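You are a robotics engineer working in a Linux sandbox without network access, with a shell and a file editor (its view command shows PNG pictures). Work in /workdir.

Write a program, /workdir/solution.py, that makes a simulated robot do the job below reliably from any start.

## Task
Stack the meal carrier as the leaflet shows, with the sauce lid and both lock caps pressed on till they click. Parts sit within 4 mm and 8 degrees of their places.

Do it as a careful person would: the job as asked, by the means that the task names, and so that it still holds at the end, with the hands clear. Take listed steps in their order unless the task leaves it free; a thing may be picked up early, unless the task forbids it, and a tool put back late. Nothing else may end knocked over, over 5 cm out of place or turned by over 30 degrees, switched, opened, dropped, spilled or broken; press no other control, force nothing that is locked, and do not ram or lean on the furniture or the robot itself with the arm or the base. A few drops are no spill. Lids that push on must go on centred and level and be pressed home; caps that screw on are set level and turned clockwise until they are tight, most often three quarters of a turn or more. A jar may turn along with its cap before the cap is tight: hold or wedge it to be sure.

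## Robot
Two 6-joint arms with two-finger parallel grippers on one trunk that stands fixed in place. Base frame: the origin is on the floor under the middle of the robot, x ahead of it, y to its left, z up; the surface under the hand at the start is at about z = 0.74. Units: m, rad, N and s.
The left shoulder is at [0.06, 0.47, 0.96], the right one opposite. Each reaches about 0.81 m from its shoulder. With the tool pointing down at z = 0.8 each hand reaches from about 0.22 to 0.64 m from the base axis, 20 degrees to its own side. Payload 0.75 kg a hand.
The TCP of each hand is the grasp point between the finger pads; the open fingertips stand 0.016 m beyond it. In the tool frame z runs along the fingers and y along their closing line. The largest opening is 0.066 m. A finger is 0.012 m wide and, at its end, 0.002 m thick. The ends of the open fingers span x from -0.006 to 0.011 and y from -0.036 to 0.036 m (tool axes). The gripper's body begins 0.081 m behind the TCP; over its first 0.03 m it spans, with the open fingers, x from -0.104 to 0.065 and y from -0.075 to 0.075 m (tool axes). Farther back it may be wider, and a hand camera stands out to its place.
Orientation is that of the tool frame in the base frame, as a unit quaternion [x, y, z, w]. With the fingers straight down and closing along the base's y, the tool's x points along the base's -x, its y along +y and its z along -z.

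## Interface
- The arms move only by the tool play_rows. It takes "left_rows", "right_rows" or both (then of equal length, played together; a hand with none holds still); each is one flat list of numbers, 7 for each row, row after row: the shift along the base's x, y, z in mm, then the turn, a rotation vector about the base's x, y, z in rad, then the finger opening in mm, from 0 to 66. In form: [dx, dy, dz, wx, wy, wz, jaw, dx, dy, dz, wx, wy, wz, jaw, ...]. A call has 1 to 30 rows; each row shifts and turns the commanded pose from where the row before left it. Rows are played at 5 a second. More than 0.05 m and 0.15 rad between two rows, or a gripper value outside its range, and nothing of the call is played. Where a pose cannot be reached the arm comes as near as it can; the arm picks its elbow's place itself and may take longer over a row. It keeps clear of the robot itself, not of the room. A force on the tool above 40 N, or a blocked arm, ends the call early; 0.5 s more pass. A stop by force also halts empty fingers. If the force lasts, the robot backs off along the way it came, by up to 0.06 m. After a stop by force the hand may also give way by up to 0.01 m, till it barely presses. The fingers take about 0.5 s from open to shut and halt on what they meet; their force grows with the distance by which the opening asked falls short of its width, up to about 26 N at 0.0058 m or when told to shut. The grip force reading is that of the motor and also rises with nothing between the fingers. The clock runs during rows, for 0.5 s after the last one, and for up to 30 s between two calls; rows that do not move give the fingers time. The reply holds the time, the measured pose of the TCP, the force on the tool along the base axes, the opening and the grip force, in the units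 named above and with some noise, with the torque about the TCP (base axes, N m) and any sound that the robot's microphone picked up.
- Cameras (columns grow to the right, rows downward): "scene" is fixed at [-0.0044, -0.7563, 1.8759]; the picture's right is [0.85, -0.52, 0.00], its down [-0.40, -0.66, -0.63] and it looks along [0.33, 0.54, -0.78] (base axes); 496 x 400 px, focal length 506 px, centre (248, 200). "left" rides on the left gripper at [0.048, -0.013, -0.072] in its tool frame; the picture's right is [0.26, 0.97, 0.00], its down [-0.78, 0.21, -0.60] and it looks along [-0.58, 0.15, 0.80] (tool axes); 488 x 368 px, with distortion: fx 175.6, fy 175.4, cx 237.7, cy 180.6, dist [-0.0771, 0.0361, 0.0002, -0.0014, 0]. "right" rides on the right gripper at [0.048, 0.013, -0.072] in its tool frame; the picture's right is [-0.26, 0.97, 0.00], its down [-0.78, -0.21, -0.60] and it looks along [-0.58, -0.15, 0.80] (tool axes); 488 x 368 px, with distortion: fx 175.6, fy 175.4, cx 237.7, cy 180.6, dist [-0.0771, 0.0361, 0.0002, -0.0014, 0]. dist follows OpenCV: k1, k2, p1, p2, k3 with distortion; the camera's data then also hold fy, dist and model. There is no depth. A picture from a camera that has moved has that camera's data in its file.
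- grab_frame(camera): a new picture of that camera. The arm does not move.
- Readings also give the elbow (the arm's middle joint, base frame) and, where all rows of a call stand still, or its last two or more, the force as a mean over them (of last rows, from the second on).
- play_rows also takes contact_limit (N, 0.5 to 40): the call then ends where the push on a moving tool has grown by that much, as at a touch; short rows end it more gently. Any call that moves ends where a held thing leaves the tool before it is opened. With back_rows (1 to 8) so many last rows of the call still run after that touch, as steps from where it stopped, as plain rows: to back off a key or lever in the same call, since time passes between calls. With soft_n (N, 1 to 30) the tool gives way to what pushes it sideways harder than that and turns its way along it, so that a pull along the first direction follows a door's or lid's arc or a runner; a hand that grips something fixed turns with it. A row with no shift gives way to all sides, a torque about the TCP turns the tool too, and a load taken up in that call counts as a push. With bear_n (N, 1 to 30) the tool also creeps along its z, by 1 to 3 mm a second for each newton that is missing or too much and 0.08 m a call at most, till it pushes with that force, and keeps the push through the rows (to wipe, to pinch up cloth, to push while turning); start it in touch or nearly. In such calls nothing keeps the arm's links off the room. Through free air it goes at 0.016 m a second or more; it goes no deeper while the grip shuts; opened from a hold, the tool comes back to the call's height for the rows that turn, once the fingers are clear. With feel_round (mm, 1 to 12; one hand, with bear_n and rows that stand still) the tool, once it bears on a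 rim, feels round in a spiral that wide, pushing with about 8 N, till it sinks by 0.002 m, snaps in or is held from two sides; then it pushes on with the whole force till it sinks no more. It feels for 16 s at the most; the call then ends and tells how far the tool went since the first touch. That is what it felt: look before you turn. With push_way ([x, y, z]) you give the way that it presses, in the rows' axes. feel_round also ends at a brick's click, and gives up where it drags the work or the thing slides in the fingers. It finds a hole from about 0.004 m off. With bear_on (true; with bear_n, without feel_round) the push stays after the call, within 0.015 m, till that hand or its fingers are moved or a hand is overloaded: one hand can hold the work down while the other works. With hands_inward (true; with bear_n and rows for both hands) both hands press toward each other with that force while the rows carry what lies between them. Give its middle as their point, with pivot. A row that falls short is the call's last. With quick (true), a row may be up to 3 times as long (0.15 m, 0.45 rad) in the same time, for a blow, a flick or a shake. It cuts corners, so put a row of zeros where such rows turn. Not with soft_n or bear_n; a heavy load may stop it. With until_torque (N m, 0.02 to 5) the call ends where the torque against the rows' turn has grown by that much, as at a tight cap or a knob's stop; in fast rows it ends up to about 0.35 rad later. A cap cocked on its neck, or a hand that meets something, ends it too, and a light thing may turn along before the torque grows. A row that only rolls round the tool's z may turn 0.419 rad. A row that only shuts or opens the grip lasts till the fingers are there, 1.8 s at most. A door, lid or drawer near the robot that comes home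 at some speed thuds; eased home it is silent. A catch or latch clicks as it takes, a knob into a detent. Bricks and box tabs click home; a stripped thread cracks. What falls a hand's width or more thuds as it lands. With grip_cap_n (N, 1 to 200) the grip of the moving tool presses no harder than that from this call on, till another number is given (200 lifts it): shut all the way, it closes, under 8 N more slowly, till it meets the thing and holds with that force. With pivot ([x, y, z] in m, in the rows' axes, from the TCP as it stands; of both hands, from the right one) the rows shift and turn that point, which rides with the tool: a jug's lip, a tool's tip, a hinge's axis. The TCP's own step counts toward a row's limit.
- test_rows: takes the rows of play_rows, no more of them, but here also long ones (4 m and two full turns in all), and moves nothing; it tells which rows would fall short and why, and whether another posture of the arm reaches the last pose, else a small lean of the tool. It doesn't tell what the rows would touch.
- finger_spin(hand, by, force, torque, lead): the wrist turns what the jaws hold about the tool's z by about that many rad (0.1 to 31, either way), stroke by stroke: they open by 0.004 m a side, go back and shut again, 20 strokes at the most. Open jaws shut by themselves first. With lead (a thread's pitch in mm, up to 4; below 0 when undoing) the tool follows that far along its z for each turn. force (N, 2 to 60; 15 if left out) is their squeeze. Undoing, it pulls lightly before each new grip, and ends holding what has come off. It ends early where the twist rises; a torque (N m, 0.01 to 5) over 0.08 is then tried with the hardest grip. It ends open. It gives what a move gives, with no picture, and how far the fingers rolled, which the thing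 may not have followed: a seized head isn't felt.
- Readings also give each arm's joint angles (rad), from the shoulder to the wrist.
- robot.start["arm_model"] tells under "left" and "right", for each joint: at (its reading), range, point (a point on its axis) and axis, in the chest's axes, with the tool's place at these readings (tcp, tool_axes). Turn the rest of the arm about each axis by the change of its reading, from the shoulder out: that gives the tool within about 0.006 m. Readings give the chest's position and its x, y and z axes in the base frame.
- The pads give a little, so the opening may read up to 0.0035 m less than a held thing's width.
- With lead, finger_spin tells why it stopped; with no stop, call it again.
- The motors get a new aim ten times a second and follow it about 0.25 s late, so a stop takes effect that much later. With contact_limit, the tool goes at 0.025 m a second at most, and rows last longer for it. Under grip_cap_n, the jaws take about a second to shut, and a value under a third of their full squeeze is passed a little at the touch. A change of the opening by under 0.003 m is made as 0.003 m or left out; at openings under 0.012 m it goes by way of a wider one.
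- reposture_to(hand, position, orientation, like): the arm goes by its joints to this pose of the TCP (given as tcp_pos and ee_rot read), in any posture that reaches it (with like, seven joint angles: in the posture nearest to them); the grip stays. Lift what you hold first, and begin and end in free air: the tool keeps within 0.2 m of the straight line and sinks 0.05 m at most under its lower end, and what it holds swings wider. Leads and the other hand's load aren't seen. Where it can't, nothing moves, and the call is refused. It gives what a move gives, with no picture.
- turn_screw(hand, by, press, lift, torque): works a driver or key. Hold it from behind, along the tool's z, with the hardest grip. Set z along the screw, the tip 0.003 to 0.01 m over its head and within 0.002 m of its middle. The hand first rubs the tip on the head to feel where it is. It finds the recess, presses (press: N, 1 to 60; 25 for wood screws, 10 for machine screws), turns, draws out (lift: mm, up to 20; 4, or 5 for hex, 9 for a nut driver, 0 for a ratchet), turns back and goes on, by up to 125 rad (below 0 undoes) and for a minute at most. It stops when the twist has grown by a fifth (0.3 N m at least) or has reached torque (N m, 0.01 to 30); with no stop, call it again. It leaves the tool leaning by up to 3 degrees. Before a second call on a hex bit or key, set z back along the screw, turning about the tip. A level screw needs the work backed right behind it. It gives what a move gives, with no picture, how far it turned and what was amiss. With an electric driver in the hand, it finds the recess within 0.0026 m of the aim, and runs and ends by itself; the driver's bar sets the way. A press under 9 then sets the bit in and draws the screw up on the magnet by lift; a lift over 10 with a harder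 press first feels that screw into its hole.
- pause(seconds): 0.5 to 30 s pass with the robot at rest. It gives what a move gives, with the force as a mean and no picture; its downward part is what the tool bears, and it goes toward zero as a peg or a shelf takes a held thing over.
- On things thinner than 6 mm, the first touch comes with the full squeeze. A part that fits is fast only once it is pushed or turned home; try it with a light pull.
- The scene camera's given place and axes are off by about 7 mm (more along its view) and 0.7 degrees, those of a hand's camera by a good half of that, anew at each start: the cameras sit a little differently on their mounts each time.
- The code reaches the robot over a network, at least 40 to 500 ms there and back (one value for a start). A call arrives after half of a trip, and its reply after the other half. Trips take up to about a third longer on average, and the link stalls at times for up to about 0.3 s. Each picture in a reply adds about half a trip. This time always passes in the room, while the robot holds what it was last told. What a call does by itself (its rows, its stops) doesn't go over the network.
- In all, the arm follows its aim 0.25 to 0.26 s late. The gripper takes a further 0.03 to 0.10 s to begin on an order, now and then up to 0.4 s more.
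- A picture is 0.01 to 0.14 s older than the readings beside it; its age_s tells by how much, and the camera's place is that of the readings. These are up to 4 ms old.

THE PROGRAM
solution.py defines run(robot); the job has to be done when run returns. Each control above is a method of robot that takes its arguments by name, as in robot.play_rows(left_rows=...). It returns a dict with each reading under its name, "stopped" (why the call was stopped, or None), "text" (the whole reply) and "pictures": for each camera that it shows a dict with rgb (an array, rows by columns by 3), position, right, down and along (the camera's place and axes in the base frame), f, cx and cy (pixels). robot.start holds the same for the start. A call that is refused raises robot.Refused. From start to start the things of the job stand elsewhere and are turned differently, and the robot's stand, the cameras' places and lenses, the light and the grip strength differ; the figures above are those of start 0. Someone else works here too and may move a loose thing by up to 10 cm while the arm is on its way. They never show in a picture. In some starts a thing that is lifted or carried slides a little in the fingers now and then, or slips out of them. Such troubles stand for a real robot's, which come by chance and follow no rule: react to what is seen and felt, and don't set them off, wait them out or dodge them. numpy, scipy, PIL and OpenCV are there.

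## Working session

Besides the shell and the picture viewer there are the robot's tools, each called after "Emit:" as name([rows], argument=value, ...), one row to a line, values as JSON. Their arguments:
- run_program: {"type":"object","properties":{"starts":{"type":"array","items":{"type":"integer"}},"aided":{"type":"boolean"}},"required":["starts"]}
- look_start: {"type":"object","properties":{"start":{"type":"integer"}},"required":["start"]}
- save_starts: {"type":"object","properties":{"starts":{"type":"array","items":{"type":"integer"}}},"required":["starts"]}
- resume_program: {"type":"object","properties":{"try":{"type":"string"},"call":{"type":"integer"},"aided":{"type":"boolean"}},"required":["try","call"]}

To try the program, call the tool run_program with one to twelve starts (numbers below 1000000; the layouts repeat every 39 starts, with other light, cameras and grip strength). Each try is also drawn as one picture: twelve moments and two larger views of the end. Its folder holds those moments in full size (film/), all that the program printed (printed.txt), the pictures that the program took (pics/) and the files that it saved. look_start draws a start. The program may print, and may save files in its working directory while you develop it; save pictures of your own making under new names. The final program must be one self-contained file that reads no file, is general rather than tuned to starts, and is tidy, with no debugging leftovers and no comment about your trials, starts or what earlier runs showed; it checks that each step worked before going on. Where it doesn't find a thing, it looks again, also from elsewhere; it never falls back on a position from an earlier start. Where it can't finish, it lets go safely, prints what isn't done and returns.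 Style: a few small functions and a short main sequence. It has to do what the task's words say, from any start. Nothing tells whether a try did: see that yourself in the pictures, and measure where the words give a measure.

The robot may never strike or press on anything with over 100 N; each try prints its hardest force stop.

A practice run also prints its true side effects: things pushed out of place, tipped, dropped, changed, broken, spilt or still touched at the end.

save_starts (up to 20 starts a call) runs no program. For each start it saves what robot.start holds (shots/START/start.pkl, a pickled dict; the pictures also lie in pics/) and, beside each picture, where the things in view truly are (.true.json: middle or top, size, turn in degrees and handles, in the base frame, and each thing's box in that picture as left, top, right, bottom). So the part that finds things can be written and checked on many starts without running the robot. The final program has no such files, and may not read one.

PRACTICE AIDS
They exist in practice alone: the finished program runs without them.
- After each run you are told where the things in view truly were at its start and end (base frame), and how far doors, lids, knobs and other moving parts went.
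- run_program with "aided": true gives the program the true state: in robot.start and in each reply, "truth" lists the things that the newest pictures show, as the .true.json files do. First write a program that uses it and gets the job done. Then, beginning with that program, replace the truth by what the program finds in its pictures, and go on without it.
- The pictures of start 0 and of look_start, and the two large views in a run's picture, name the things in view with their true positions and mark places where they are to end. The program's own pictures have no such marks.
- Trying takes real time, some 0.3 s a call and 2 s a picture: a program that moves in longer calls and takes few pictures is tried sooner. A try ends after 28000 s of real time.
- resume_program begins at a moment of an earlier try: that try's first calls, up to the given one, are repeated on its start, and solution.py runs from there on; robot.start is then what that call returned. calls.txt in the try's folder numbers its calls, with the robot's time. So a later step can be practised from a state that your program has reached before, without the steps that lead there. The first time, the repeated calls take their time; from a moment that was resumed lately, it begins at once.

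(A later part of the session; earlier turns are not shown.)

```bash
cd /workdir; cat src/4_arm.py src/5_world.py
```

```text
# ---------------------------------------------------------------- the arms

UPPER, FOREARM, HAND, CRANK = 0.30584, 0.3, 0.2, 0.1958
ARM_DOUBT = np.r_[np.array([1, 0.6, 0.6, 3, 2.5, 3]) * DEG, np.full(3, 5 * MM)]
WOBBLE = np.array([0.12, 0.12, 0.12, 0.25, 0.25, 0.25]) * DEG


class Linkage:
    """An arm's kinematics, with estimated errors of its joints and of its shoulder's place."""

    def __init__(self, belief, side):
        self.belief, self.side, self.sign = belief, side, -1 if side == "left" else 1
        self.shoulder = np.array([0.06, -0.47 * self.sign, 0.96])
        self.error = np.zeros(15)    # lasting joint errors, shoulder, passing joint errors
        self.slot = belief.enrol(self, np.r_[ARM_DOUBT, WOBBLE])
        self.q = self.settled = np.zeros(6)
        mount = pose((0.0484, 0.0128 * self.sign, -0.0722)) @ about(2, (90 + 14.9 * self.sign) * DEG) @ about(0, -36.66 * DEG)
        self.camera = Body(belief, mount, doubt(0.4, 0.4, 3.5, 3.5), self)

    def links(self, q, true=True):
        """The frames of the six joints and of the tool, as they truly are or as the robot reads them."""
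        q = (q + true * (self.error[:6] + self.error[9:])) * [self.sign, 1, 1, self.sign, 1, self.sign]
        waist = shift(*self.shoulder + true * self.error[6:9]) @ about(2, q[..., 0])
        upper = waist @ about(1, q[..., 1])
        fore = upper @ shift(0.0595, 0, 0.3) @ about(1, q[..., 2])
        wrist = fore @ shift(z=FOREARM) @ about(2, q[..., 3])
        bend = wrist @ about(1, q[..., 4])
        roll = bend @ about(2, q[..., 5])
        return waist, upper, fore, wrist, bend, roll, roll @ shift(z=HAND)

    def pose(self):
        return self.links(self.q)[-1]

    def camera_at(self, q):
        return self.links(q)[-1] @ self.camera.local

    def joints(self, T):
        """The readings at which the tool truly has the poses T; not a number where out of reach."""
        w = T[..., :3, 3] - HAND * T[..., :3, 2] - self.shoulder - self.error[6:9]
        cos = (size(w) ** 2 - UPPER ** 2 - FOREARM ** 2) / (2 * UPPER * FOREARM)
        bend = np.arccos(np.where(cos < 1.03, cos.clip(-1, 0.99), np.nan))
        waist = np.arctan2(w[..., 1], w[..., 0])
        lean = np.arctan2(size(w[..., :2]), w[..., 2]) - np.arctan2(FOREARM * np.sin(bend), UPPER + FOREARM * np.cos(bend))
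        M = about(1, -lean - bend) @ about(2, -waist) @ T
        q = np.stack([waist, lean - CRANK, bend + CRANK, np.arctan2(M[..., 1, 2], M[..., 0, 2]), tilt_of(M),
                      np.arctan2(M[..., 2, 1], -M[..., 2, 0])], -1)
        return q * [self.sign, 1, 1, self.sign, 1, self.sign] - self.error[:6] - self.error[9:]

    def axes(self):
        """The step of the world that a unit turn of each joint stands for."""
        frames = self.links(self.q)
        return np.array([adjoint(T)[:, axis] * (self.sign if axis == 2 else 1)
                         for T, axis in zip(frames, (2, 1, 1, 2, 1, 2))]).T

    def jacobian(self):
        J, axes = np.zeros((6, len(self.belief.cov))), self.axes()
        J[:, self.slot] = np.hstack([axes, np.eye(6)[:, 3:], axes])
        return J

    def correct(self, step):
        self.error = self.error + step

    def settle(self):
        """Forget the passing errors, the more the farther the arm has gone."""
        keep = np.exp(-size(self.q - self.settled) / 0.6)
        self.settled = self.q
        self.error[9:] *= keep
        self.belief.fade(slice(self.slot.start + 9, self.slot.stop), keep, np.diag(WOBBLE ** 2) * (1 - keep ** 2))

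    def read(self, reply):
        """Take the joint readings, refined by the finer reading of the tool's position."""
        self.q = np.delete(reply[self.side + "_joint angles"], 2)
        self.width = reply[self.side + "_grip_width"]
        tcp = self.links(self.q + np.vstack([np.zeros(6), np.eye(6) * 1e-5]), False)[-1][:, :3, 3]
        J = (tcp[1:] - tcp[0]).T * 1e5
        self.q = self.q + J.T @ np.linalg.solve(J @ J.T + 0.01 * np.eye(3), reply[self.side + "_tcp_pos"] - tcp[0])


STIFFNESS = np.array([43, 265, 227, 10.4, 37, 10.4])     # of the joints, in N m / rad
FRICTION = np.array([2, 14, 7, 1.5, 2, 1.5]) * 1e-3      # by how much a moving joint trails its aim
SAG = np.array([0, 22, 5, 0, 0, 0]) * 1e-3
LOWEST = np.array([-2.2, -1.2, CRANK + 0.2, -2.6, 0.19, -2.87])
HIGHEST = np.array([2.2, 1.205, 2.7, 2.6, 2.08, 2.87])


class Trouble(Exception):
    """A step did not work out. `lost` is a part that has to be found again, beside the one in work."""

    def __init__(self, reason, lost=None):
        super().__init__(reason)
        self.lost = lost


class Arm(Linkage):
    """Moves one arm, making up for the sag and the friction of its joints."""

    def __init__(self, robot, belief, side, pair):
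        super().__init__(belief, side)
        self.robot, self.pair, self.jaw, self.held, self.heard = robot, pair, 66, None, ""
        self.read(robot.start)
        self.sag, self.aim = SAG.copy(), self.q - SAG

    def strain(self, q):
        """The cost of postures: it rises toward the joints' limits and is infinite beyond them."""
        room = np.minimum(q - LOWEST, HIGHEST - q)
        return np.where(room > 0, np.exp(-abs(room) / 0.17), np.inf).sum(-1) * 2

    def play(self, aims, rest=1, **options):
        """Send joint aims as rows. Tells whether all of them were played."""
        aims = [self.aim, *aims]
        T = self.links(np.array(aims + aims[-1:] * rest), False)[-1]
        rows = np.c_[np.diff(T[:, :3, 3], axis=0) / MM, turn_of(T[1:] @ inv(T[:-1])), np.full(len(T) - 1, self.jaw)]
        self.aim = aims[-1]
        for chunk in np.array_split(rows, (len(rows) + 29) // 30):
            try:
                reply = self.robot.play_rows(**{self.side + "_rows": chunk.ravel().tolist()}, **options)
            except self.robot.Refused:
                self.aim = self.q - self.sag
                raise Trouble("the robot refused the move") from None
            for arm in self.pair:    # an arm at rest creeps, too
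                arm.read(reply)
            self.heard += str(reply.get("heard", ""))
            if reply["stopped"] or "out of reach" in reply["text"]:
                self.sag, self.aim = SAG.copy(), self.q - SAG
                if self.held and "left the tool" in str(reply["stopped"]):
                    T = self.held.pose()
                    self.held.reset(shift(z=TABLE - T[2, 3]) @ T, doubt(5, 5, 10, 10))
                    self.held = None
                    raise Trouble("it slipped out of the fingers")
                return False
        return True

    def follow(self, path, stride=0.045, touching=False, **options):
        """Go through these joint readings, at most `stride` metres a row."""
        aims, last, lead = [self.aim], self.q, self.aim - self.q + self.sag
        for q in path:
            moving = abs(q - last) > 0.0006
            lead = np.where(moving, np.sign(q - last) * FRICTION, lead)
            aim, last = np.where(moving | (len(path) > 1), q - self.sag + lead, aims[-1]), q
            T = self.links(np.linspace(aims[-1], aim, 21), False)[-1]
            rows = 20 * max(size(np.diff(T[:, :3, 3], axis=0)).max() / stride, size(turn_of(T[1:] @ inv(T[:-1]))).max() / 0.14)
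            aims += list(np.linspace(aims[-1], aim, int(rows) + 2)[1:])
        played = self.play(aims[1:], **options)
        if played and not touching:
            self.sag += np.where(moving, 0.6 * (self.q - last), 0)
        return played

    def line(self, T, stride=0.015, partly=False, **options):
        """Take the tool straight to the pose T or, if `partly` will do, as far toward it as it reaches."""
        start = self.pose()
        shares = spread(0, 1, stride / (size(T[:3, 3] - start[:3, 3]) + 1e-9))[1:, None]
        poses = pose(turn=shares * turn_of(T @ inv(start))) @ start
        poses[:, :3, 3] = start[:3, 3] + shares * (T[:3, 3] - start[:3, 3])
        path = self.joints(poses)
        sound = np.logical_and.accumulate((abs(np.diff(np.vstack([self.q, path]), axis=0)) < 1).all(1))
        if not sound[0 if partly else -1]:
            raise Trouble("out of reach")
        return self.follow(path[sound], **options)

    def tool_jacobian(self):
        """How the tool turns and how its tip shifts with each joint."""
        return adjoint(shift(*-self.pose()[:3, 3])) @ self.axes()

    def home_in(self, T, tolerance):
        """Nudge the tool to the pose T, sparing the two joints that stick the most."""
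        weights = 1 / np.array([0.008, 0.008, 0.006, 0.0003, 0.0003, 0.001])
        for slack in np.linspace(1, 2.4, 13):
            error = np.r_[turn_of(T @ inv(self.pose())), T[:3, 3] - self.pose()[:3, 3]]
            if size(error * [0.03, 0.03, 0.04, 1, 1, tolerance / 0.003]) < tolerance * slack:
                break
            J, choices = self.tool_jacobian() * weights[:, None], []
            for spared, cost in (([1, 2], 0), ([2], 4), ([1], 5), ([], 9)):
                step = np.linalg.pinv(J * ~np.isin(range(6), spared), 1e-9) @ (error * weights)
                choices.append((cost + size(J @ step - error * weights) ** 2 + size(step / 0.1) ** 2, step))
            self.follow([self.q + min(choices, key=lambda choice: choice[0])[1].clip(-0.2, 0.2)])

    def press(self, T, force):
        """Go toward the pose T, and push down with this force on arriving there."""
        q = self.joints(T)
        if np.isnan(q).any():
            raise Trouble("out of reach")
        push = -force * self.tool_jacobian()[5] / STIFFNESS
        aim = q - self.sag + push + np.clip(push + q - self.q, -FRICTION, FRICTION)
        self.play(list(np.linspace(self.aim, aim, 6)[1:]), rest=2)

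    def grip(self, jaw):
        self.jaw = jaw
        self.play([], rest=3)


# ---------------------------------------------------------------- the things on the table

Hold = namedtuple("Hold", "grips pads width opening leans roll")


def hold(places, tilts, width, opening, depth=4.5, leans=(0,), roll=0):
    """How to take a part. A place is where the pads meet it, `depth` mm from their tips, y being the closing line.

    The hand may lean sideways as it closes, and a round bar may roll between the pads by some degrees.
    """
    pads = shift(2.5 * MM, 0, (16 - depth) * MM)
    ways = about(2, np.array([[0], [np.pi]])) @ about(1, np.pi - np.array(tilts) * DEG) @ inv(pads)
    grips = (places[:, None] @ ways.reshape(-1, 4, 4)).reshape(-1, 4, 4)
    return Hold(grips, pads, width * MM, opening, pads @ about(0, np.array(leans) * DEG) @ inv(pads), roll * DEG)


SLIDE = np.array([1 * DEG, 4 * DEG, 1.5 * DEG, 2 * MM, 0.4 * MM, 2 * MM])     # of a part between the pads
SEEN = 0.3                                                                    # the least share of edges borne out


class Part(Body):
    def __init__(self, belief, name, shape, radius, hold):
        super().__init__(belief, np.eye(4), np.zeros(6))
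        self.name, self.shape, self.radius, self.hold = name, shape, radius, hold
        self.known, self.snapped, self.quality = False, False, 0

    def doubt(self, tilt, yaw, side, height):
        return doubt(tilt, yaw * bool(self.shape.turns), side, height)

    def skin(self):
        return carry(self.pose(), self.shape.skin)

    def covers(self, points):
        """Which points lie over the part's outline."""
        local = carry(inv(self.pose()), points)[..., :2]
        if self.shape.turns == 1:
            return (abs(local) < abs(self.shape.skin[:, :2]).max(0)).all(-1)
        return size(local) < self.radius

    def upset(self):
        """The covariance of a mishap that may have shifted the part unseen."""
        if isinstance(self.parent, Linkage):
            root = adjoint(inv(self.local) @ self.hold.pads) * SLIDE * [6, 3, 4, 2.5, 3, 2.5]
            return root @ root.T
        stacked = self.parent and self.parent.hold
        return np.diag(self.doubt(*(5, 3, 2.5, 3) if stacked else (0.2, 8, 12, 0.2)) ** 2)

    def root(self):
        return self.parent.root() if isinstance(self.parent, Part) else self

    def rides_on(self, other):
        return self is other or isinstance(self.parent, Part) and self.parent.rides_on(other)


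Sighting = namedtuple("Sighting", "rating pose views")


class World:
    def __init__(self):
        self.belief = Belief()
        self.parts = []

    def add(self, name, shape, radius, hold=None):
        self.parts.append(Part(self.belief, name, shape, radius * MM, hold))
        return self.parts[-1]

    def others(self, without=None):
        """The parts that have been found, but for one and whatever it carries."""
        return [part for part in self.parts if part.known and not part.rides_on(without)]

    def screens(self, without=None):
        return [(part.shape, part.pose()) for part in self.others(without)]

    def assembly(self, part):
        """The shape of a part together with all that it carries."""
        shape = Shape(part.shape.turns)
        shape.yaws = part.shape.yaws
        for other in [part] + [other for other in self.parts if other.rides_on(part) and other is not part]:
            shape.include(other.shape, inv(part.pose()) @ other.pose())
        return shape

    def observe(self, view, part, least, suspect):
        """Match one part in the view and, if it fits, learn from it. None if too little of it is in sight."""
        view.pose, T = view.arm.camera.pose(), part.pose()
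        edges, spots = view.visible(part.shape, T, self.screens() + view.screens)
        relative = inv(view.pose) @ T
        if len(edges) < 12 or view.trace(edges, relative)[3].sum() < 10:
            return None
        H = adjoint(inv(T)) @ (part.jacobian() - view.arm.camera.jacobian())
        prior = H @ self.belief.cov @ H.T + np.diag(doubt(0.2, 0.2, 0.3, 0.3) ** 2)
        match = view.fit(edges, spots, relative, prior)
        if suspect:
            rival = view.fit(edges, spots, relative, prior + part.upset())
            if rival.quality * rival.tint ** 0.3 > max(0.36, match.quality * 1.3 + 2.5 / match.weight):
                match, prior = rival, prior + part.upset()
                self.belief.fade(part.slot, 1, part.upset())
        part.quality = max(part.quality, match.quality)
        if match.quality > least:
            self.belief.learn(H, prior, match.step, match.cov)
        return match

    def update(self, view, parts, least=0.33, suspect=None):
        """Match parts in the view: first the one that may have been shifted, then the largest in the picture."""
        def rank(part):
            edges = view.visible(part.shape, part.pose(), self.screens() + view.screens)[0]
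            return part is suspect, view.trace(edges, inv(view.pose) @ part.pose())[3].sum()

        now, view.arm.q = view.arm.q, view.q
        view.arm.settle()
        view.pose = view.arm.camera.pose()
        matches = {part: self.observe(view, part, least, part is suspect) for part in sorted(parts, key=rank)[::-1]}
        view.pose, view.arm.q = view.arm.camera.pose(), now
        return matches

    def vacant(self, part, points):
        """Which of these places on the table no other part takes up."""
        taken = [other.covers(points) for other in self.others(part) if other.name != "board"]
        return ~np.any(taken + [points[..., 0] < (0.6 if part and part.name == "leaflet" else 0.215)], axis=0)

    def polish(self, shape, views, poses, sigma):
        """The best poses near the given ones, by random search; with few views it is thorough and gives several."""
        def ranked(poses, scale, count, fineness=1.5):
            poses = poses[np.arange(count) % len(poses)]
            places = shift(*poses[:, :3, 3].T)
            poses = places @ twist(DICE.normal(size=(count, 6)) * sigma * scale) @ inv(places) @ poses
            return poses[np.argsort(-sum(view.score(edges, shape.spots, inv(view.pose) @ poses, fineness)
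                                         for view in views))]

        edges, thorough = shape.edges[::len(shape.edges) // 100 + 1], len(views) < 3
        poses = ranked(poses, 1.3, 3000) if thorough else ranked(poses, 1, 240, 3)
        for _ in range(3 if thorough else 1):
            if len(poses):
                best = ranked(ranked(poses[:1 if thorough else 6], 0.55, 240)[:6], 0.25, 240)[0]
                yield best
                poses = poses[size(carry(poses, edges[::9, :3]) - carry(best, edges[::9, :3])).mean(1) > 0.005]

    def rate(self, shape, views, T, screens):
        """The share of the shape's outline that the views bear out at the pose T."""
        support, weight = 0, 12
        for view in views:
            edges, spots = view.visible(shape, T, screens + [(shape, T)] + view.screens)
            if len(edges) > 10:
                match = view.fit(edges, spots, inv(view.pose) @ T, np.diag(doubt(0.3, 0.5, 1, 1) ** 2))
                support, weight = support + match.quality * match.tint * match.weight, weight + match.weight
        return support / weight

    def rests(self, part, T):
        """The ways in which the part may rest near T: poses to start from, their spread and their odds."""
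        turn = 0.003 / size(part.shape.edges[:, :2]).max() / DEG
        round_about = about(2, spread(0, 2 * np.pi, 3 * DEG))
        upright = T @ round_about if part.name == "frame" else T[None]
        ring = T[:3, 3] + rim(part.radius + 0.012, 0, 0.01)
        boarded = sum(other.covers(ring).mean() for other in self.others(part) if other.name == "board")
        if boarded < 1:
            yield upright, part.doubt(0, turn, 2.5, 0), 1
        if boarded > 0.3:
            yield shift(z=0.009) @ upright, part.doubt(0, turn, 3.5, 0), 1
        if 0 < boarded < 1 and part.radius < 0.03 or T[2, 3] > TABLE:
            yield shift(z=0.005) @ upright, doubt(10, 0, 3, 2), 0.85
        if part.name == "lock cap":
            for height in [0] * int(boarded < 1) + [0.009] * int(boarded > 0.3):
                yield shift(z=0.0097 + height) @ T @ round_about @ LYING, doubt(0, 5, 3, 0), 0.95

    def guesses(self, part, shape, chart):
        """Where the part may be: on the table or, if it has been seen before, in a dish or still on the stack."""
        floors = [(functools.partial(self.vacant, part), 5, TABLE)]
        if part.known and part.radius < 0.03:
            floors += [(dish.covers, 1, dish.pose()[2, 3] + 0.0025) for dish in self.others(part) if dish.radius == DISH
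                       and not any(other.radius == DISH and other.pose()[2, 3] > dish.pose()[2, 3] + 0.01
                                   and dish.covers(other.pose()[None, :3, 3])[0] for other in self.others())]
        for floor in floors:
            for T in chart.candidates(shape, *floor):
                yield from self.rests(part, T)
        if part.parent:
            yield part.pose()[None], part.doubt(0.3, 0.3, 0.3, 0.3), 1.3
            yield part.pose()[None], part.doubt(5, 3, 2.5, 2.5), 0.9

    def search(self, part, chart):
        """Sightings of the part on the chart, one for each place, the best first."""
        results, shape, screens = [], self.assembly(part), self.screens(part)
        for poses, sigma, odds in self.guesses(part, shape, chart) if chart.views else ():
            views = [view for view in chart.views if view.covers(poses[0])]
            for best in self.polish(shape, views, poses, sigma) if views else ():
                for T in [best, best @ END_FOR_END] if part.name == "lock cap" else [best]:
                    results.append((odds * (0.85 if T[2, 2] < -0.5 else 1) * self.rate(shape, views, T, screens), T))
        results.sort(key=lambda result: -result[0])
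        return [Sighting(rating, T, chart.views) for i, (rating, T) in enumerate(results)
                if rating > 0.12 and all(size(T[:2, 3] - better[:2, 3]) > 0.03 for _, better in results[:i])]

    def enter(self, part, T):
        """Note that the part, with all that it carries, has been found at the pose T."""
        if part.shape.turns == 2 and T[:3, 0] @ part.pose()[:3, 0] < 0:
            T = T @ about(2, np.pi)
        part.reset(T, part.doubt(*(0.1, 2, 3, 0.3) if tilt_of(T) < 0.01 else (5, 5, 3, 3)))
        for other in self.parts:
            other.known |= other.rides_on(part)

    def calibrate(self, views):
        """A first calibration of both arms, on whatever pots and lids each picture shows."""
        start, parts, self.parts = self.belief.cov.copy(), self.parts, []
        for view in views:
            self.update(view, self.others(), 0.4)
            chart = Chart([view])
            for shape in (lid_shape(), pot_shape()):
                for T in chart.candidates(shape, lambda cells: self.vacant(None, cells), 4, TABLE):
                    if size(T[:3, 3] - view.pose[:3, 3]) < 0.55 and self.vacant(None, T[None, :3, 3])[0]:
                        mark = self.add("mark", shape, 100)
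                        mark.reset(T, doubt(0.1, 0, 15, 0.2))
                        mark.known = True
                        match = self.update(view, [mark], 0.5)[mark]
                        mark.known = bool(match and match.quality > 0.5)
                        if not mark.known:
                            self.belief.dismiss(self.parts.pop())
        self.replay(views, start)
        while self.parts:
            self.belief.dismiss(self.parts.pop())
        self.parts = parts

    def replay(self, views, start):
        """Go through the views again, starting from the present estimates but with the first doubts."""
        self.belief.cov[:] = 0
        self.belief.cov[:len(start), :len(start)] = start
        for part in self.others():
            part.loosen(part.doubt(0.1, 3, 5, 0.2) * (not part.parent))
        for view in views:
            view.place()
            self.update(view, self.others())


DISH = 60 * MM                                                 # the radius of pots and lids
LYING = about(1, 90 * DEG) @ shift(z=-0.0105)                  # a lock cap on its side, about its middle
END_FOR_END = shift(z=0.021) @ about(0, np.pi)
```

```bash
cd /workdir; cat src/6_planner.py src/7_job.py
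```

```text
# ---------------------------------------------------------------- finding room for the arms

SLEEVE = Tube(32, 0, 0, 300, step=16).skin
BACK = shift(z=-0.07)       # from a grip, back along the fingers
LIFT = shift(z=0.04)


def arm_skin(arm, q, hand):
    """Points on the hand (given in the tool's frame) and on the forearm, for the joint readings q."""
    frames = arm.links(q)
    return np.concatenate([carry(frames[-1], hand), carry(frames[2], SLEEVE)], axis=-2)


def loaded_hand(arm):
    """Points on the gripper and on what it holds, in the tool's frame."""
    hand = hand_shape(round(arm.width / MM if arm.held else arm.jaw)).skin
    return np.vstack([hand, carry(arm.held.local, arm.held.shape.skin[::2])]) if arm.held else hand


class Room:
    """What an arm has to keep clear of: some points, the table, the trunk and the unseen far corner."""

    def __init__(self, clouds):
        self.tree = cKDTree(np.vstack(clouds), balanced_tree=False, compact_nodes=False)

    def gaps(self, points):
        x, y, z = np.moveaxis(points, -1, 0)
        return np.min([self.tree.query(points, distance_upper_bound=0.035)[0].clip(None, 0.035), z - TABLE,
                       np.maximum(x - 0.12, np.maximum(z - 1, abs(y) - 0.25)), np.maximum(0.72 - x, y + 0.58)], axis=0)

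    def crowding(self, arm, q, opening):
        """The cost of how near things come at these postures; fingertips may come nearer than the rest."""
        hand = hand_shape(opening).skin
        hand = hand[hand[:, 2] < 0.008]
        leeway = np.r_[np.interp(hand[:, 2], [-0.06, 0], [1, 1.7]), np.ones(len(SLEEVE))]
        gap = (self.gaps(arm_skin(arm, q, hand)) * leeway).min()
        return 8 * max(0, 1 - gap / 0.022) ** 2 if gap > 0.0065 else np.inf

    def passable(self, arm, hand, ends, gaps, margin):
        """Whether the way between two postures keeps the margin, or at least gains room away from its ends."""
        travel = size(np.diff(arm_skin(arm, np.linspace(*ends, 5), hand[::40]), axis=0)).sum(0).max()
        shares = spread(0, 1, 0.012 / (travel + 1e-9))
        need = np.minimum(gaps[0] + 0.1 * travel * shares, gaps[1] + 0.1 * travel * (1 - shares)).clip(None, margin)
        q = ends[0] + shares[:, None] * (ends[1] - ends[0])
        if arm.held:
            tilts = tilt_of(arm.links(q)[-1] @ arm.held.local)
            if tilts.max() > max(tilts[[0, -1]]) + 20 * DEG:
                return False
        return all((self.gaps(arm_skin(arm, q[i::4], hand)).min(1) > need[i::4] - 0.003).all()
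                   for i in range(min(4, len(q))))

    def route(self, arm, goal, margin):
        """Postures that lead to the goal, by a lazily checked road map. None if there are none."""
        hand, ends = loaded_hand(arm), np.array([arm.q, goal])
        gaps = self.gaps(arm_skin(arm, ends, hand)).min(1)
        if self.passable(arm, hand, ends, gaps, margin):
            return [goal]
        nodes = waypoints(arm, ends)
        room = self.gaps(arm_skin(arm, nodes, hand[::3])).min(1)
        nodes, gaps = np.vstack([ends, nodes[room > margin]]), np.r_[gaps, room[room > margin]]
        lengths, checked = size((nodes[:, None] - nodes) * [1, 1.2, 0.8, 0.4, 0.4, 0.3]) + 0.05, set()
        for _ in range(200):
            before, path = dijkstra(lengths, indices=0, return_predecessors=True)[1], [1]
            if before[1] < 0:
                return None
            while path[0]:
                path.insert(0, before[path[0]])
            for edge in zip(path, path[1:]):
                if edge not in checked and not self.passable(arm, hand, nodes[[*edge]], gaps[[*edge]], margin):
                    lengths[edge] = np.inf
                    break
                checked.add(edge)
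            else:
                return list(nodes[path[1:]])
        return None


def waypoints(arm, ends, count=90):
    """Postures above, and a little beside, the direct way between two postures."""
    T = arm.links(ends[0] + DICE.uniform(-0.5, 1.5, (600, 1)).clip(0, 1) * (ends[1] - ends[0]))[-1]
    inward = unit((arm.shoulder - T[:, :3, 3]) * [1, 1, 0]) * DICE.uniform(0, 0.15, (600, 1))
    aside = (inward + DICE.normal(0, 0.04, (600, 3))) * DICE.uniform(-0.3, 1, (600, 1)).clip(0)
    T[:, :3, 3] += aside + DICE.uniform(0, 0.27, (600, 1)) * [0, 0, 1]
    q = arm.joints(T)
    return q[np.isfinite(arm.strain(q)) & (T[:, 2, 3] < 1.12)][:count]


def cheapest(costs, extra):
    """The index with the least cost plus extra cost, where the extra is dear to work out and never negative."""
    best, least = None, np.inf
    for index in zip(*np.unravel_index(np.argsort(costs, axis=None), costs.shape)):
        if not costs[index] < least:
            break
        total = costs[index] + extra(*index)
        if total < least:
            best, least = index, total
    return best


def effort(arm, T):
    """The cost of runs of tool poses (along the last axis but two) for the arm, from its joints and its tilt."""
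    q = arm.joints(T)
    unbroken = (abs(np.diff(q, axis=-2)) < 1.2).all((-1, -2))
    return np.where(unbroken, arm.strain(q).max(-1), np.inf) + (tilt_of(-T[..., 0, :, :]) / (42 * DEG)) ** 2


Plan = namedtuple("Plan", "arm grip reach course")


def choose(arms, world, part, courses, prices=0):
    """The best arm and grip to take the part with, and the best of the courses (runs of its poses) to give it."""
    grips, leans = part.hold.grips, part.hold.leans
    takes = part.pose() @ grips[:, None] @ leans
    takes = np.stack([takes, takes @ BACK @ shift(z=0.035), takes @ BACK, LIFT @ takes], axis=2)
    cocked = abs((part.pose() @ grips)[:, None, 2, 1]) / (4 * DEG)
    taking = np.array([effort(arm, takes) + size(turn_of(leans)) / (2 * DEG) + cocked for arm in arms])
    costs = taking.min(-1)[:, None] + np.zeros((len(courses), 1)) + prices

    def puts(course, grip):
        T = courses[course] @ grips[grip]
        return np.concatenate([T, T[..., -1:, :, :] @ np.array([BACK @ shift(z=0.035), BACK])], axis=-3)

    for a, grip in zip(*np.nonzero(np.isfinite(taking.min(-1)))):
        costs[a, :, grip] += effort(arms[a], puts(slice(None), grip)) if cocked[grip] < 5 else np.inf
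    rooms = [Room([other.skin() for other in world.others(without)]) for without in (None, part)]
    known = {}

    def crowding(a, stage, T):
        key = a, stage, (T[[0, -1]].round(3) + 0.0).tobytes()
        if key not in known:
            known[key] = rooms[stage].crowding(arms[a], arms[a].joints(T), part.hold.opening)
        return known[key]

    def extra(a, course, grip):
        first = crowding(a, 0, takes[grip, taking[a, grip].argmin(), :3])
        return first if first == np.inf else first + crowding(a, 1, puts(course, grip))

    best = cheapest(costs, extra)
    if best is None:
        return None
    a, course, grip = best
    return Plan(arms[a], grips[grip], grips[grip] @ leans[taking[a, grip].argmin()], course)


def vantage(arm, room, points, screens, ranges, shun):
    """A posture in which the arm's camera sees the points, if it can from another side than the places to shun."""
    spot = (points.min(0) + points.max(0)) / 2
    bearing, dip, distance, roll = (grid.ravel() for grid in np.meshgrid(
        np.arange(0, 360, 20) * DEG, np.array([25, 38, 51, 64, 77]) * DEG, ranges, np.array([0, 140, 180, 220]) * DEG))
    sights = shift(*spot) @ about(2, bearing) @ about(1, 90 * DEG + dip) @ shift(z=-distance)
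    q = arm.joints(sights @ about(2, roll) @ about(1, 9 * DEG) @ shift(*-arm.camera.local[:3, 3]))
    costs = arm.strain(q) + ((dip - 46 * DEG) / (25 * DEG)) ** 2 + (distance - ranges[0]) / 0.06 + np.sin(roll) ** 2
    costs += DICE.uniform(0, 0.4, len(costs)) + 0.5 * (size(q - arm.q) > 0.1)
    for place in shun:
        costs += 4 * (sights[:, :3, 2] @ unit(spot - place)).clip(0) ** 2

    def extra(i):
        if room.gaps(arm_skin(arm, q[i], hand_shape(66).skin)).min() < 0.026:
            return np.inf
        hidden = [solid.hides(carry(inv(T), points), carry(inv(T), sights[i, None, :3, 3])[0])
                  for shape, T in screens for solid in shape.solids]
        return 5 * np.any(hidden, axis=0).mean() if hidden else 0

    best = cheapest(costs, extra)
    return None if best is None else q[best]


# ---------------------------------------------------------------- looking, taking and setting down

# Right-hand poses that together show the whole table: x, y, z, bearing, tilt, roll. The first is the place of rest.
SURVEY = [(0.30, -0.44, 1.05, 10, 0, 0), (0.50, -0.50, 1.05, -10, 22, 10), (0.42, -0.36, 1.06, 15, 0, -85),
          (0.50, -0.22, 1.05, 5, 20, -10), (0.37, -0.16, 1.05, 25, 48, 0), (0.40, -0.12, 1.04, 80, 18, 0),
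          (0.29, -0.14, 1.04, -10, 5, 0), (0.42, -0.38, 1.07, -15, -8, 10)]
WORKPLACE = np.array([0.318, 0.0])     # where both hands reach over the frame's rods
WORK_AREA = rim(0.135, TABLE, 0.01) + [*WORKPLACE, 0]


def survey_posture(arm, x, y, z, bearing, tilt, roll):
    return arm.joints(shift(x, y * arm.sign, z) @ about(2, bearing * arm.sign * DEG)
                      @ about(1, np.pi - tilt * DEG) @ about(2, roll * arm.sign * DEG))


class Cell:
    """The two arms and what they know of the table."""

    def __init__(self, robot):
        self.robot, self.world, self.arms = robot, World(), []
        self.arms += [Arm(robot, self.world.belief, side, self.arms) for side in ("left", "right")]
        self.bounds = None      # corners of an area that is sure to be table

    def other(self, arm):
        return self.arms[arm is self.arms[0]]

    def room(self, arm, *clouds):
        other = self.other(arm)
        return Room([part.skin() for part in self.world.others(arm.held)]
                    + [arm_skin(other, other.q, loaded_hand(other)), *clouds])

    def move(self, arm, q):
        room = self.room(arm)
        path = q is not None and np.isfinite(q).all() and (room.route(arm, q, 0.022) or room.route(arm, q, 0.008))
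        if not path or not arm.follow(path):
            raise Trouble("there is no free way")

    def park(self, arm):
        q = survey_posture(arm, *SURVEY[0])
        if size(q - arm.q) > 0.15:
            self.move(arm, q)

    def grab(self, arm):
        other = self.other(arm)
        picture = self.robot.grab_frame(camera=arm.side)["pictures"][arm.side]
        return View(arm, picture, [(hand_shape(round(other.width / MM)), other.pose())])

    def look(self, arm, part, around=None):
        """Take a picture and learn from what is near. Tells how well the part fits it; None if it is out of sight."""
        view, middle = self.grab(arm), (around or part).pose()[:2, 3]
        near = [other for other in self.world.others() if size(other.pose()[:2, 3] - middle) < 0.2]
        match = self.world.update(view, near, suspect=None if self.other(arm).held else part).get(part)
        return match and match.quality

    def sweep(self, arm):
        """Pictures from all of the arm's survey poses."""
        views = []
        for place in SURVEY:
            arm.follow([survey_posture(arm, *place)])
            views.append(self.grab(arm))
        arm.follow([survey_posture(arm, *SURVEY[0])])
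        return views

    def survey(self):
        """Calibrate the arms and find all parts."""
        for arm in self.arms:
            T = shift(x=-0.02, z=max(0, 1.04 - arm.pose()[2, 3])) @ arm.pose()
            wrist = T[:3, 3] - HAND * T[:3, 2] - arm.shoulder
            arm.line(shift(*wrist * min(0, 0.59 / size(wrist) - 1)) @ T, 0.03)
            arm.follow([survey_posture(arm, *SURVEY[0])])
        views = [view for arm in self.arms for view in self.sweep(arm)]
        start = self.world.belief.cov.copy()
        self.world.calibrate(views)
        chart = Chart(views)
        for part in self.world.parts:
            for sighting in [] if part.parent else self.world.search(part, chart)[:1]:
                if sighting.rating > 0.2:
                    self.world.enter(part, sighting.pose)
        self.world.replay(views, start)
        for part in self.world.parts:
            if not part.known and part.hold:
                self.find(part)
        outlines = np.vstack([part.skin() for part in self.world.others() if part.name != "leaflet"])[:, :2]
        self.bounds = outlines.min(0), outlines.max(0)

    def view_of(self, points, ranges, shun, part):
        """A picture of some points, in a list, taken by the nearest free hand that can get a sight of them."""
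        for arm in sorted(self.arms, key=lambda arm: size(arm.shoulder - points[0])):
            if not arm.held:
                self.park(self.other(arm))
                arm.jaw = 66
                q = vantage(arm, self.room(arm), points, self.world.screens(part), ranges, shun)
                with contextlib.suppress(Trouble):
                    self.move(arm, q)
                    view = self.grab(arm)
                    self.world.update(view, self.world.others(part))
                    return [view]
        return []

    def examine(self, part, T):
        """The best sightings of a part round the pose T, in close pictures from two sides."""
        points = carry(T, part.shape.skin[::20])
        ranges = [0.13 + np.ptp(points, axis=0).max() * 0.9, 0.24, 0.33]
        views = self.view_of(points, ranges, (), part)
        for eye in [view.pose[:3, 3] for view in views]:
            views += self.view_of(points, ranges, [eye, np.r_[2 * points.mean(0)[:2] - eye[:2], eye[2]]], part)
        return self.world.search(part, Chart(views, T[:2, 3] - 0.19, T[:2, 3] + 0.19))

    def scan(self, part):
        """The best sightings of a part on the whole table, in pictures taken at other places each time."""
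        places = np.array(corners((0.33, 0.56), (0.42, 0.14, -0.14, -0.42), [TABLE])) + DICE.normal(0, 0.02, (8, 3))
        views = [view for place in sorted(places, key=lambda place: place[1])
                 for view in self.view_of(place[None], [0.3, 0.36], [place + DICE.normal(size=3)], part)]
        return self.world.search(part, Chart(views))

    def sightings(self, part):
        """Sightings from close by: first round the part's last place, then all over the table."""
        def at(T, sightings):
            return [sighting for sighting in sightings if size(sighting.pose[:2, 3] - T[:2, 3]) < 0.035]

        for sighting in self.examine(part, part.pose())[:2] if part.known else ():
            yield from at(part.pose(), [sighting]) or at(sighting.pose, self.examine(part, sighting.pose))
        for sighting in self.scan(part)[:3]:
            yield from at(sighting.pose, self.examine(part, sighting.pose))

    def find(self, part):
        """Look for a part again."""
        if part.parent and part.parent.name == "board":
            self.find(part.parent)
        best = Sighting(0, None, [])
        for sighting in self.sightings(part):
            best = sighting if sighting.rating > best.rating else best
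            if best.rating > SEEN:
                break
        if best.rating < 0.2:
            raise Trouble(f"the {part.name} is nowhere to be seen", part)
        self.world.enter(part, best.pose)
        for view in best.views:
            self.world.update(view, [part])

    def approach(self, arm, part, reach):
        """Bring the open fingers round the part in stages, looking at each."""
        self.move(arm, arm.joints(part.pose() @ reach @ BACK))
        part.loosen(part.doubt(0.3, 2, 3, 0.3))
        for back, onward in ((0.07, 0.032), (0.032, 0.002), (0.002, None)):
            quality = self.look(arm, part)
            off = size((inv(arm.pose()) @ part.pose() @ reach)[:3, 3] - [0, 0, back])
            if quality is not None and quality < SEEN or off > 0.007 + 0.2 * back:
                arm.line(arm.pose() @ BACK @ shift(z=back), partly=True)
                raise Trouble("it is not where it was")
            if onward:
                arm.line(part.pose() @ reach @ shift(z=-onward), contact_limit=20)
        arm.home_in(part.pose() @ reach, 0.0011)

    def pick(self, part, plan):
        arm, hold = plan.arm, part.hold
        self.park(self.other(arm))
        arm.jaw = hold.opening
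        self.approach(arm, part, plan.reach)
        arm.grip(0)
        if not max(0.0007, hold.width - 0.005) < arm.width < hold.width + 0.003:
            self.withdraw(arm, hold.opening)
            raise Trouble("the fingers missed it")
        slip = inv(hold.pads) @ inv(arm.pose()) @ part.pose() @ plan.grip @ hold.pads
        slip = pose(slip[:3, 3] * [1, 0, 1], turn_of(slip) * [0, 1, 0])
        part.reset(arm.pose() @ hold.pads @ slip @ inv(plan.grip @ hold.pads),
                   SLIDE * [1.5, 0.5, 3 if part.shape.turns else 1, 0.6, 1, 0.6], arm, plan.grip @ hold.pads)
        arm.held = part

    def raise_clear(self, arm):
        """Raise the held part clear of what stands close round it."""
        skin = arm.held.skin()
        round_it = np.vstack([other.skin() for other in self.world.others(arm.held)])
        round_it = round_it[cKDTree(skin[:, :2]).query(round_it[:, :2], distance_upper_bound=0.01)[0] < 0.01]
        height = round_it[:, 2].max(initial=0) + 0.007 - skin[:, 2].min()
        arm.line(shift(z=max(height, LIFT[2, 3])) @ arm.pose(), 0.01)

    def lift(self, arm):
        self.raise_clear(arm)
        if (self.look(arm, arm.held) or 0) < SEEN:
            raise Trouble("it is not held as it should be")

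    def withdraw(self, arm, opening):
        arm.grip(opening)
        arm.line(arm.pose() @ BACK, partly=True)

    def release(self, arm, T, sigma, base=None):
        """Let go of what the arm holds; it is taken to come to rest at T."""
        part, arm.held = arm.held, None
        part.reset(T, sigma, base)
        self.withdraw(arm, part.hold.opening)

    def set_down(self, arm, reserved=WORK_AREA):
        """Leave the held part at a free place on the table, clear of the reserved points."""
        part, room = arm.held, self.room(arm)
        spots, prices = free_spots(self, part, reserved, arm)
        tools = spots @ inv(part.local)
        tools = np.stack([LIFT @ tools, tools, tools @ BACK], axis=1)
        best = cheapest(prices + effort(arm, tools), lambda i: room.crowding(arm, arm.joints(tools[i]), part.hold.opening))
        if best is None:
            raise Trouble("there is no place to set it down")
        self.move(arm, arm.joints(tools[best][0]))
        self.look(arm, part)
        arm.line(spots[best] @ inv(part.local), 0.01, contact_limit=20)
        arm.press(spots[best] @ inv(part.local), 1)
        self.release(arm, spots[best], part.doubt(0.1, 4, 4, 0.2))
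        if (self.look(arm, part) or 0) < SEEN:
            self.find(part)

    def put_aside(self, part, reserved=WORK_AREA):
        """Take a part to a free place on the table where it is easy to pick up."""
        spots, prices = map(np.concatenate, zip(*(free_spots(self, part, reserved, arm) for arm in self.arms)))
        plan = choose(self.arms, self.world, part, np.stack([LIFT @ spots, spots], axis=1), prices[:, None])
        if not plan:
            raise Trouble("it cannot be reached")
        self.pick(part, plan)
        self.lift(plan.arm)
        self.set_down(plan.arm, reserved)

    def free_hands(self):
        """Set down whatever is held, and open a hand that has lost its load."""
        for arm in self.arms:
            if arm.held:
                self.raise_clear(arm)
                self.set_down(arm)
            elif arm.jaw == 0:
                self.withdraw(arm, 30)

    def retire(self):
        """End with both hands empty and clear, as far as that can be done."""
        for step in [self.free_hands] * 2 + [functools.partial(self.park, arm) for arm in self.arms * 2]:
            with contextlib.suppress(Trouble):
                step()


# Tilts at which to leave a fallen lock cap, and their prices: so that it stands up, lies handier, or falls on its side.
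TIPPED_CAP = [(16, 0), (90, 15), (112, 25)]


def free_spots(cell, part, reserved, arm):
    """The best poses in which an arm can leave a part on the table, and their prices."""
    taken = cKDTree(np.vstack([other.skin() for other in cell.world.others(part)] + [reserved])[:, :2])
    low, high = np.maximum(cell.bounds[0] + 0.04, [0.25, -0.46]), np.minimum(cell.bounds[1] - 0.04, [0.62, 0.55])
    places = np.array(corners(spread(low[0], high[0], 0.02), spread(low[1], high[1], 0.02), [TABLE]))
    off_work, off_shoulder, off_now = (size(places[:, :2] - p[:2]) for p in (WORKPLACE, arm.shoulder, part.pose()[:, 3]))
    places = places[(off_work > 0.135) & (off_shoulder < 0.575) & (off_now > 0.03)]
    yaws = np.arange(0, 180, 30 if part.shape.turns else 180) * DEG
    spots = (shift(*places.T)[:, None] @ about(2, yaws)).reshape(-1, 4, 4)
    outline = part.shape.skin[::len(part.shape.skin) // 80 + 1]
    gaps = taken.query(carry(spots, outline)[..., :2], distance_upper_bound=0.07)[0].min(1).clip(None, 0.07)
    reach = size(spots[:, :2, 3] - arm.shoulder[:2])
    prices = 10 * (1 - gaps / 0.07) ** 2 + ((reach - 0.42) / 0.15) ** 2 + 3 * size(spots[:, :2, 3] - part.pose()[:2, 3])
    best = [i for i in np.argsort(prices)[:40] if gaps[i] > 0.01][::1 if part.shape.turns else 4]
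    ways = about(2, np.arange(0, 360, 180 if part.shape.turns else 20) * DEG)
    extras = np.zeros(len(ways))
    if part.name == "lock cap" and tilt_of(part.pose()) > 1:
        homeward = np.array([-(ways[:, :3, 0] @ unit(arm.shoulder - spots[i, :3, 3])) for i in best]).reshape(-1, len(ways))
        extras = np.concatenate([price + 3 * homeward * (tilt == 90) for tilt, price in TIPPED_CAP], axis=1)
        ways = np.concatenate([ways @ about(1, tilt * DEG) for tilt, _ in TIPPED_CAP])
        ways = shift(z=-carry(ways, part.shape.skin)[..., 2].min(1)) @ ways
    return (spots[best, None] @ ways).reshape(-1, 4, 4), (prices[best, None] + extras).ravel()
```

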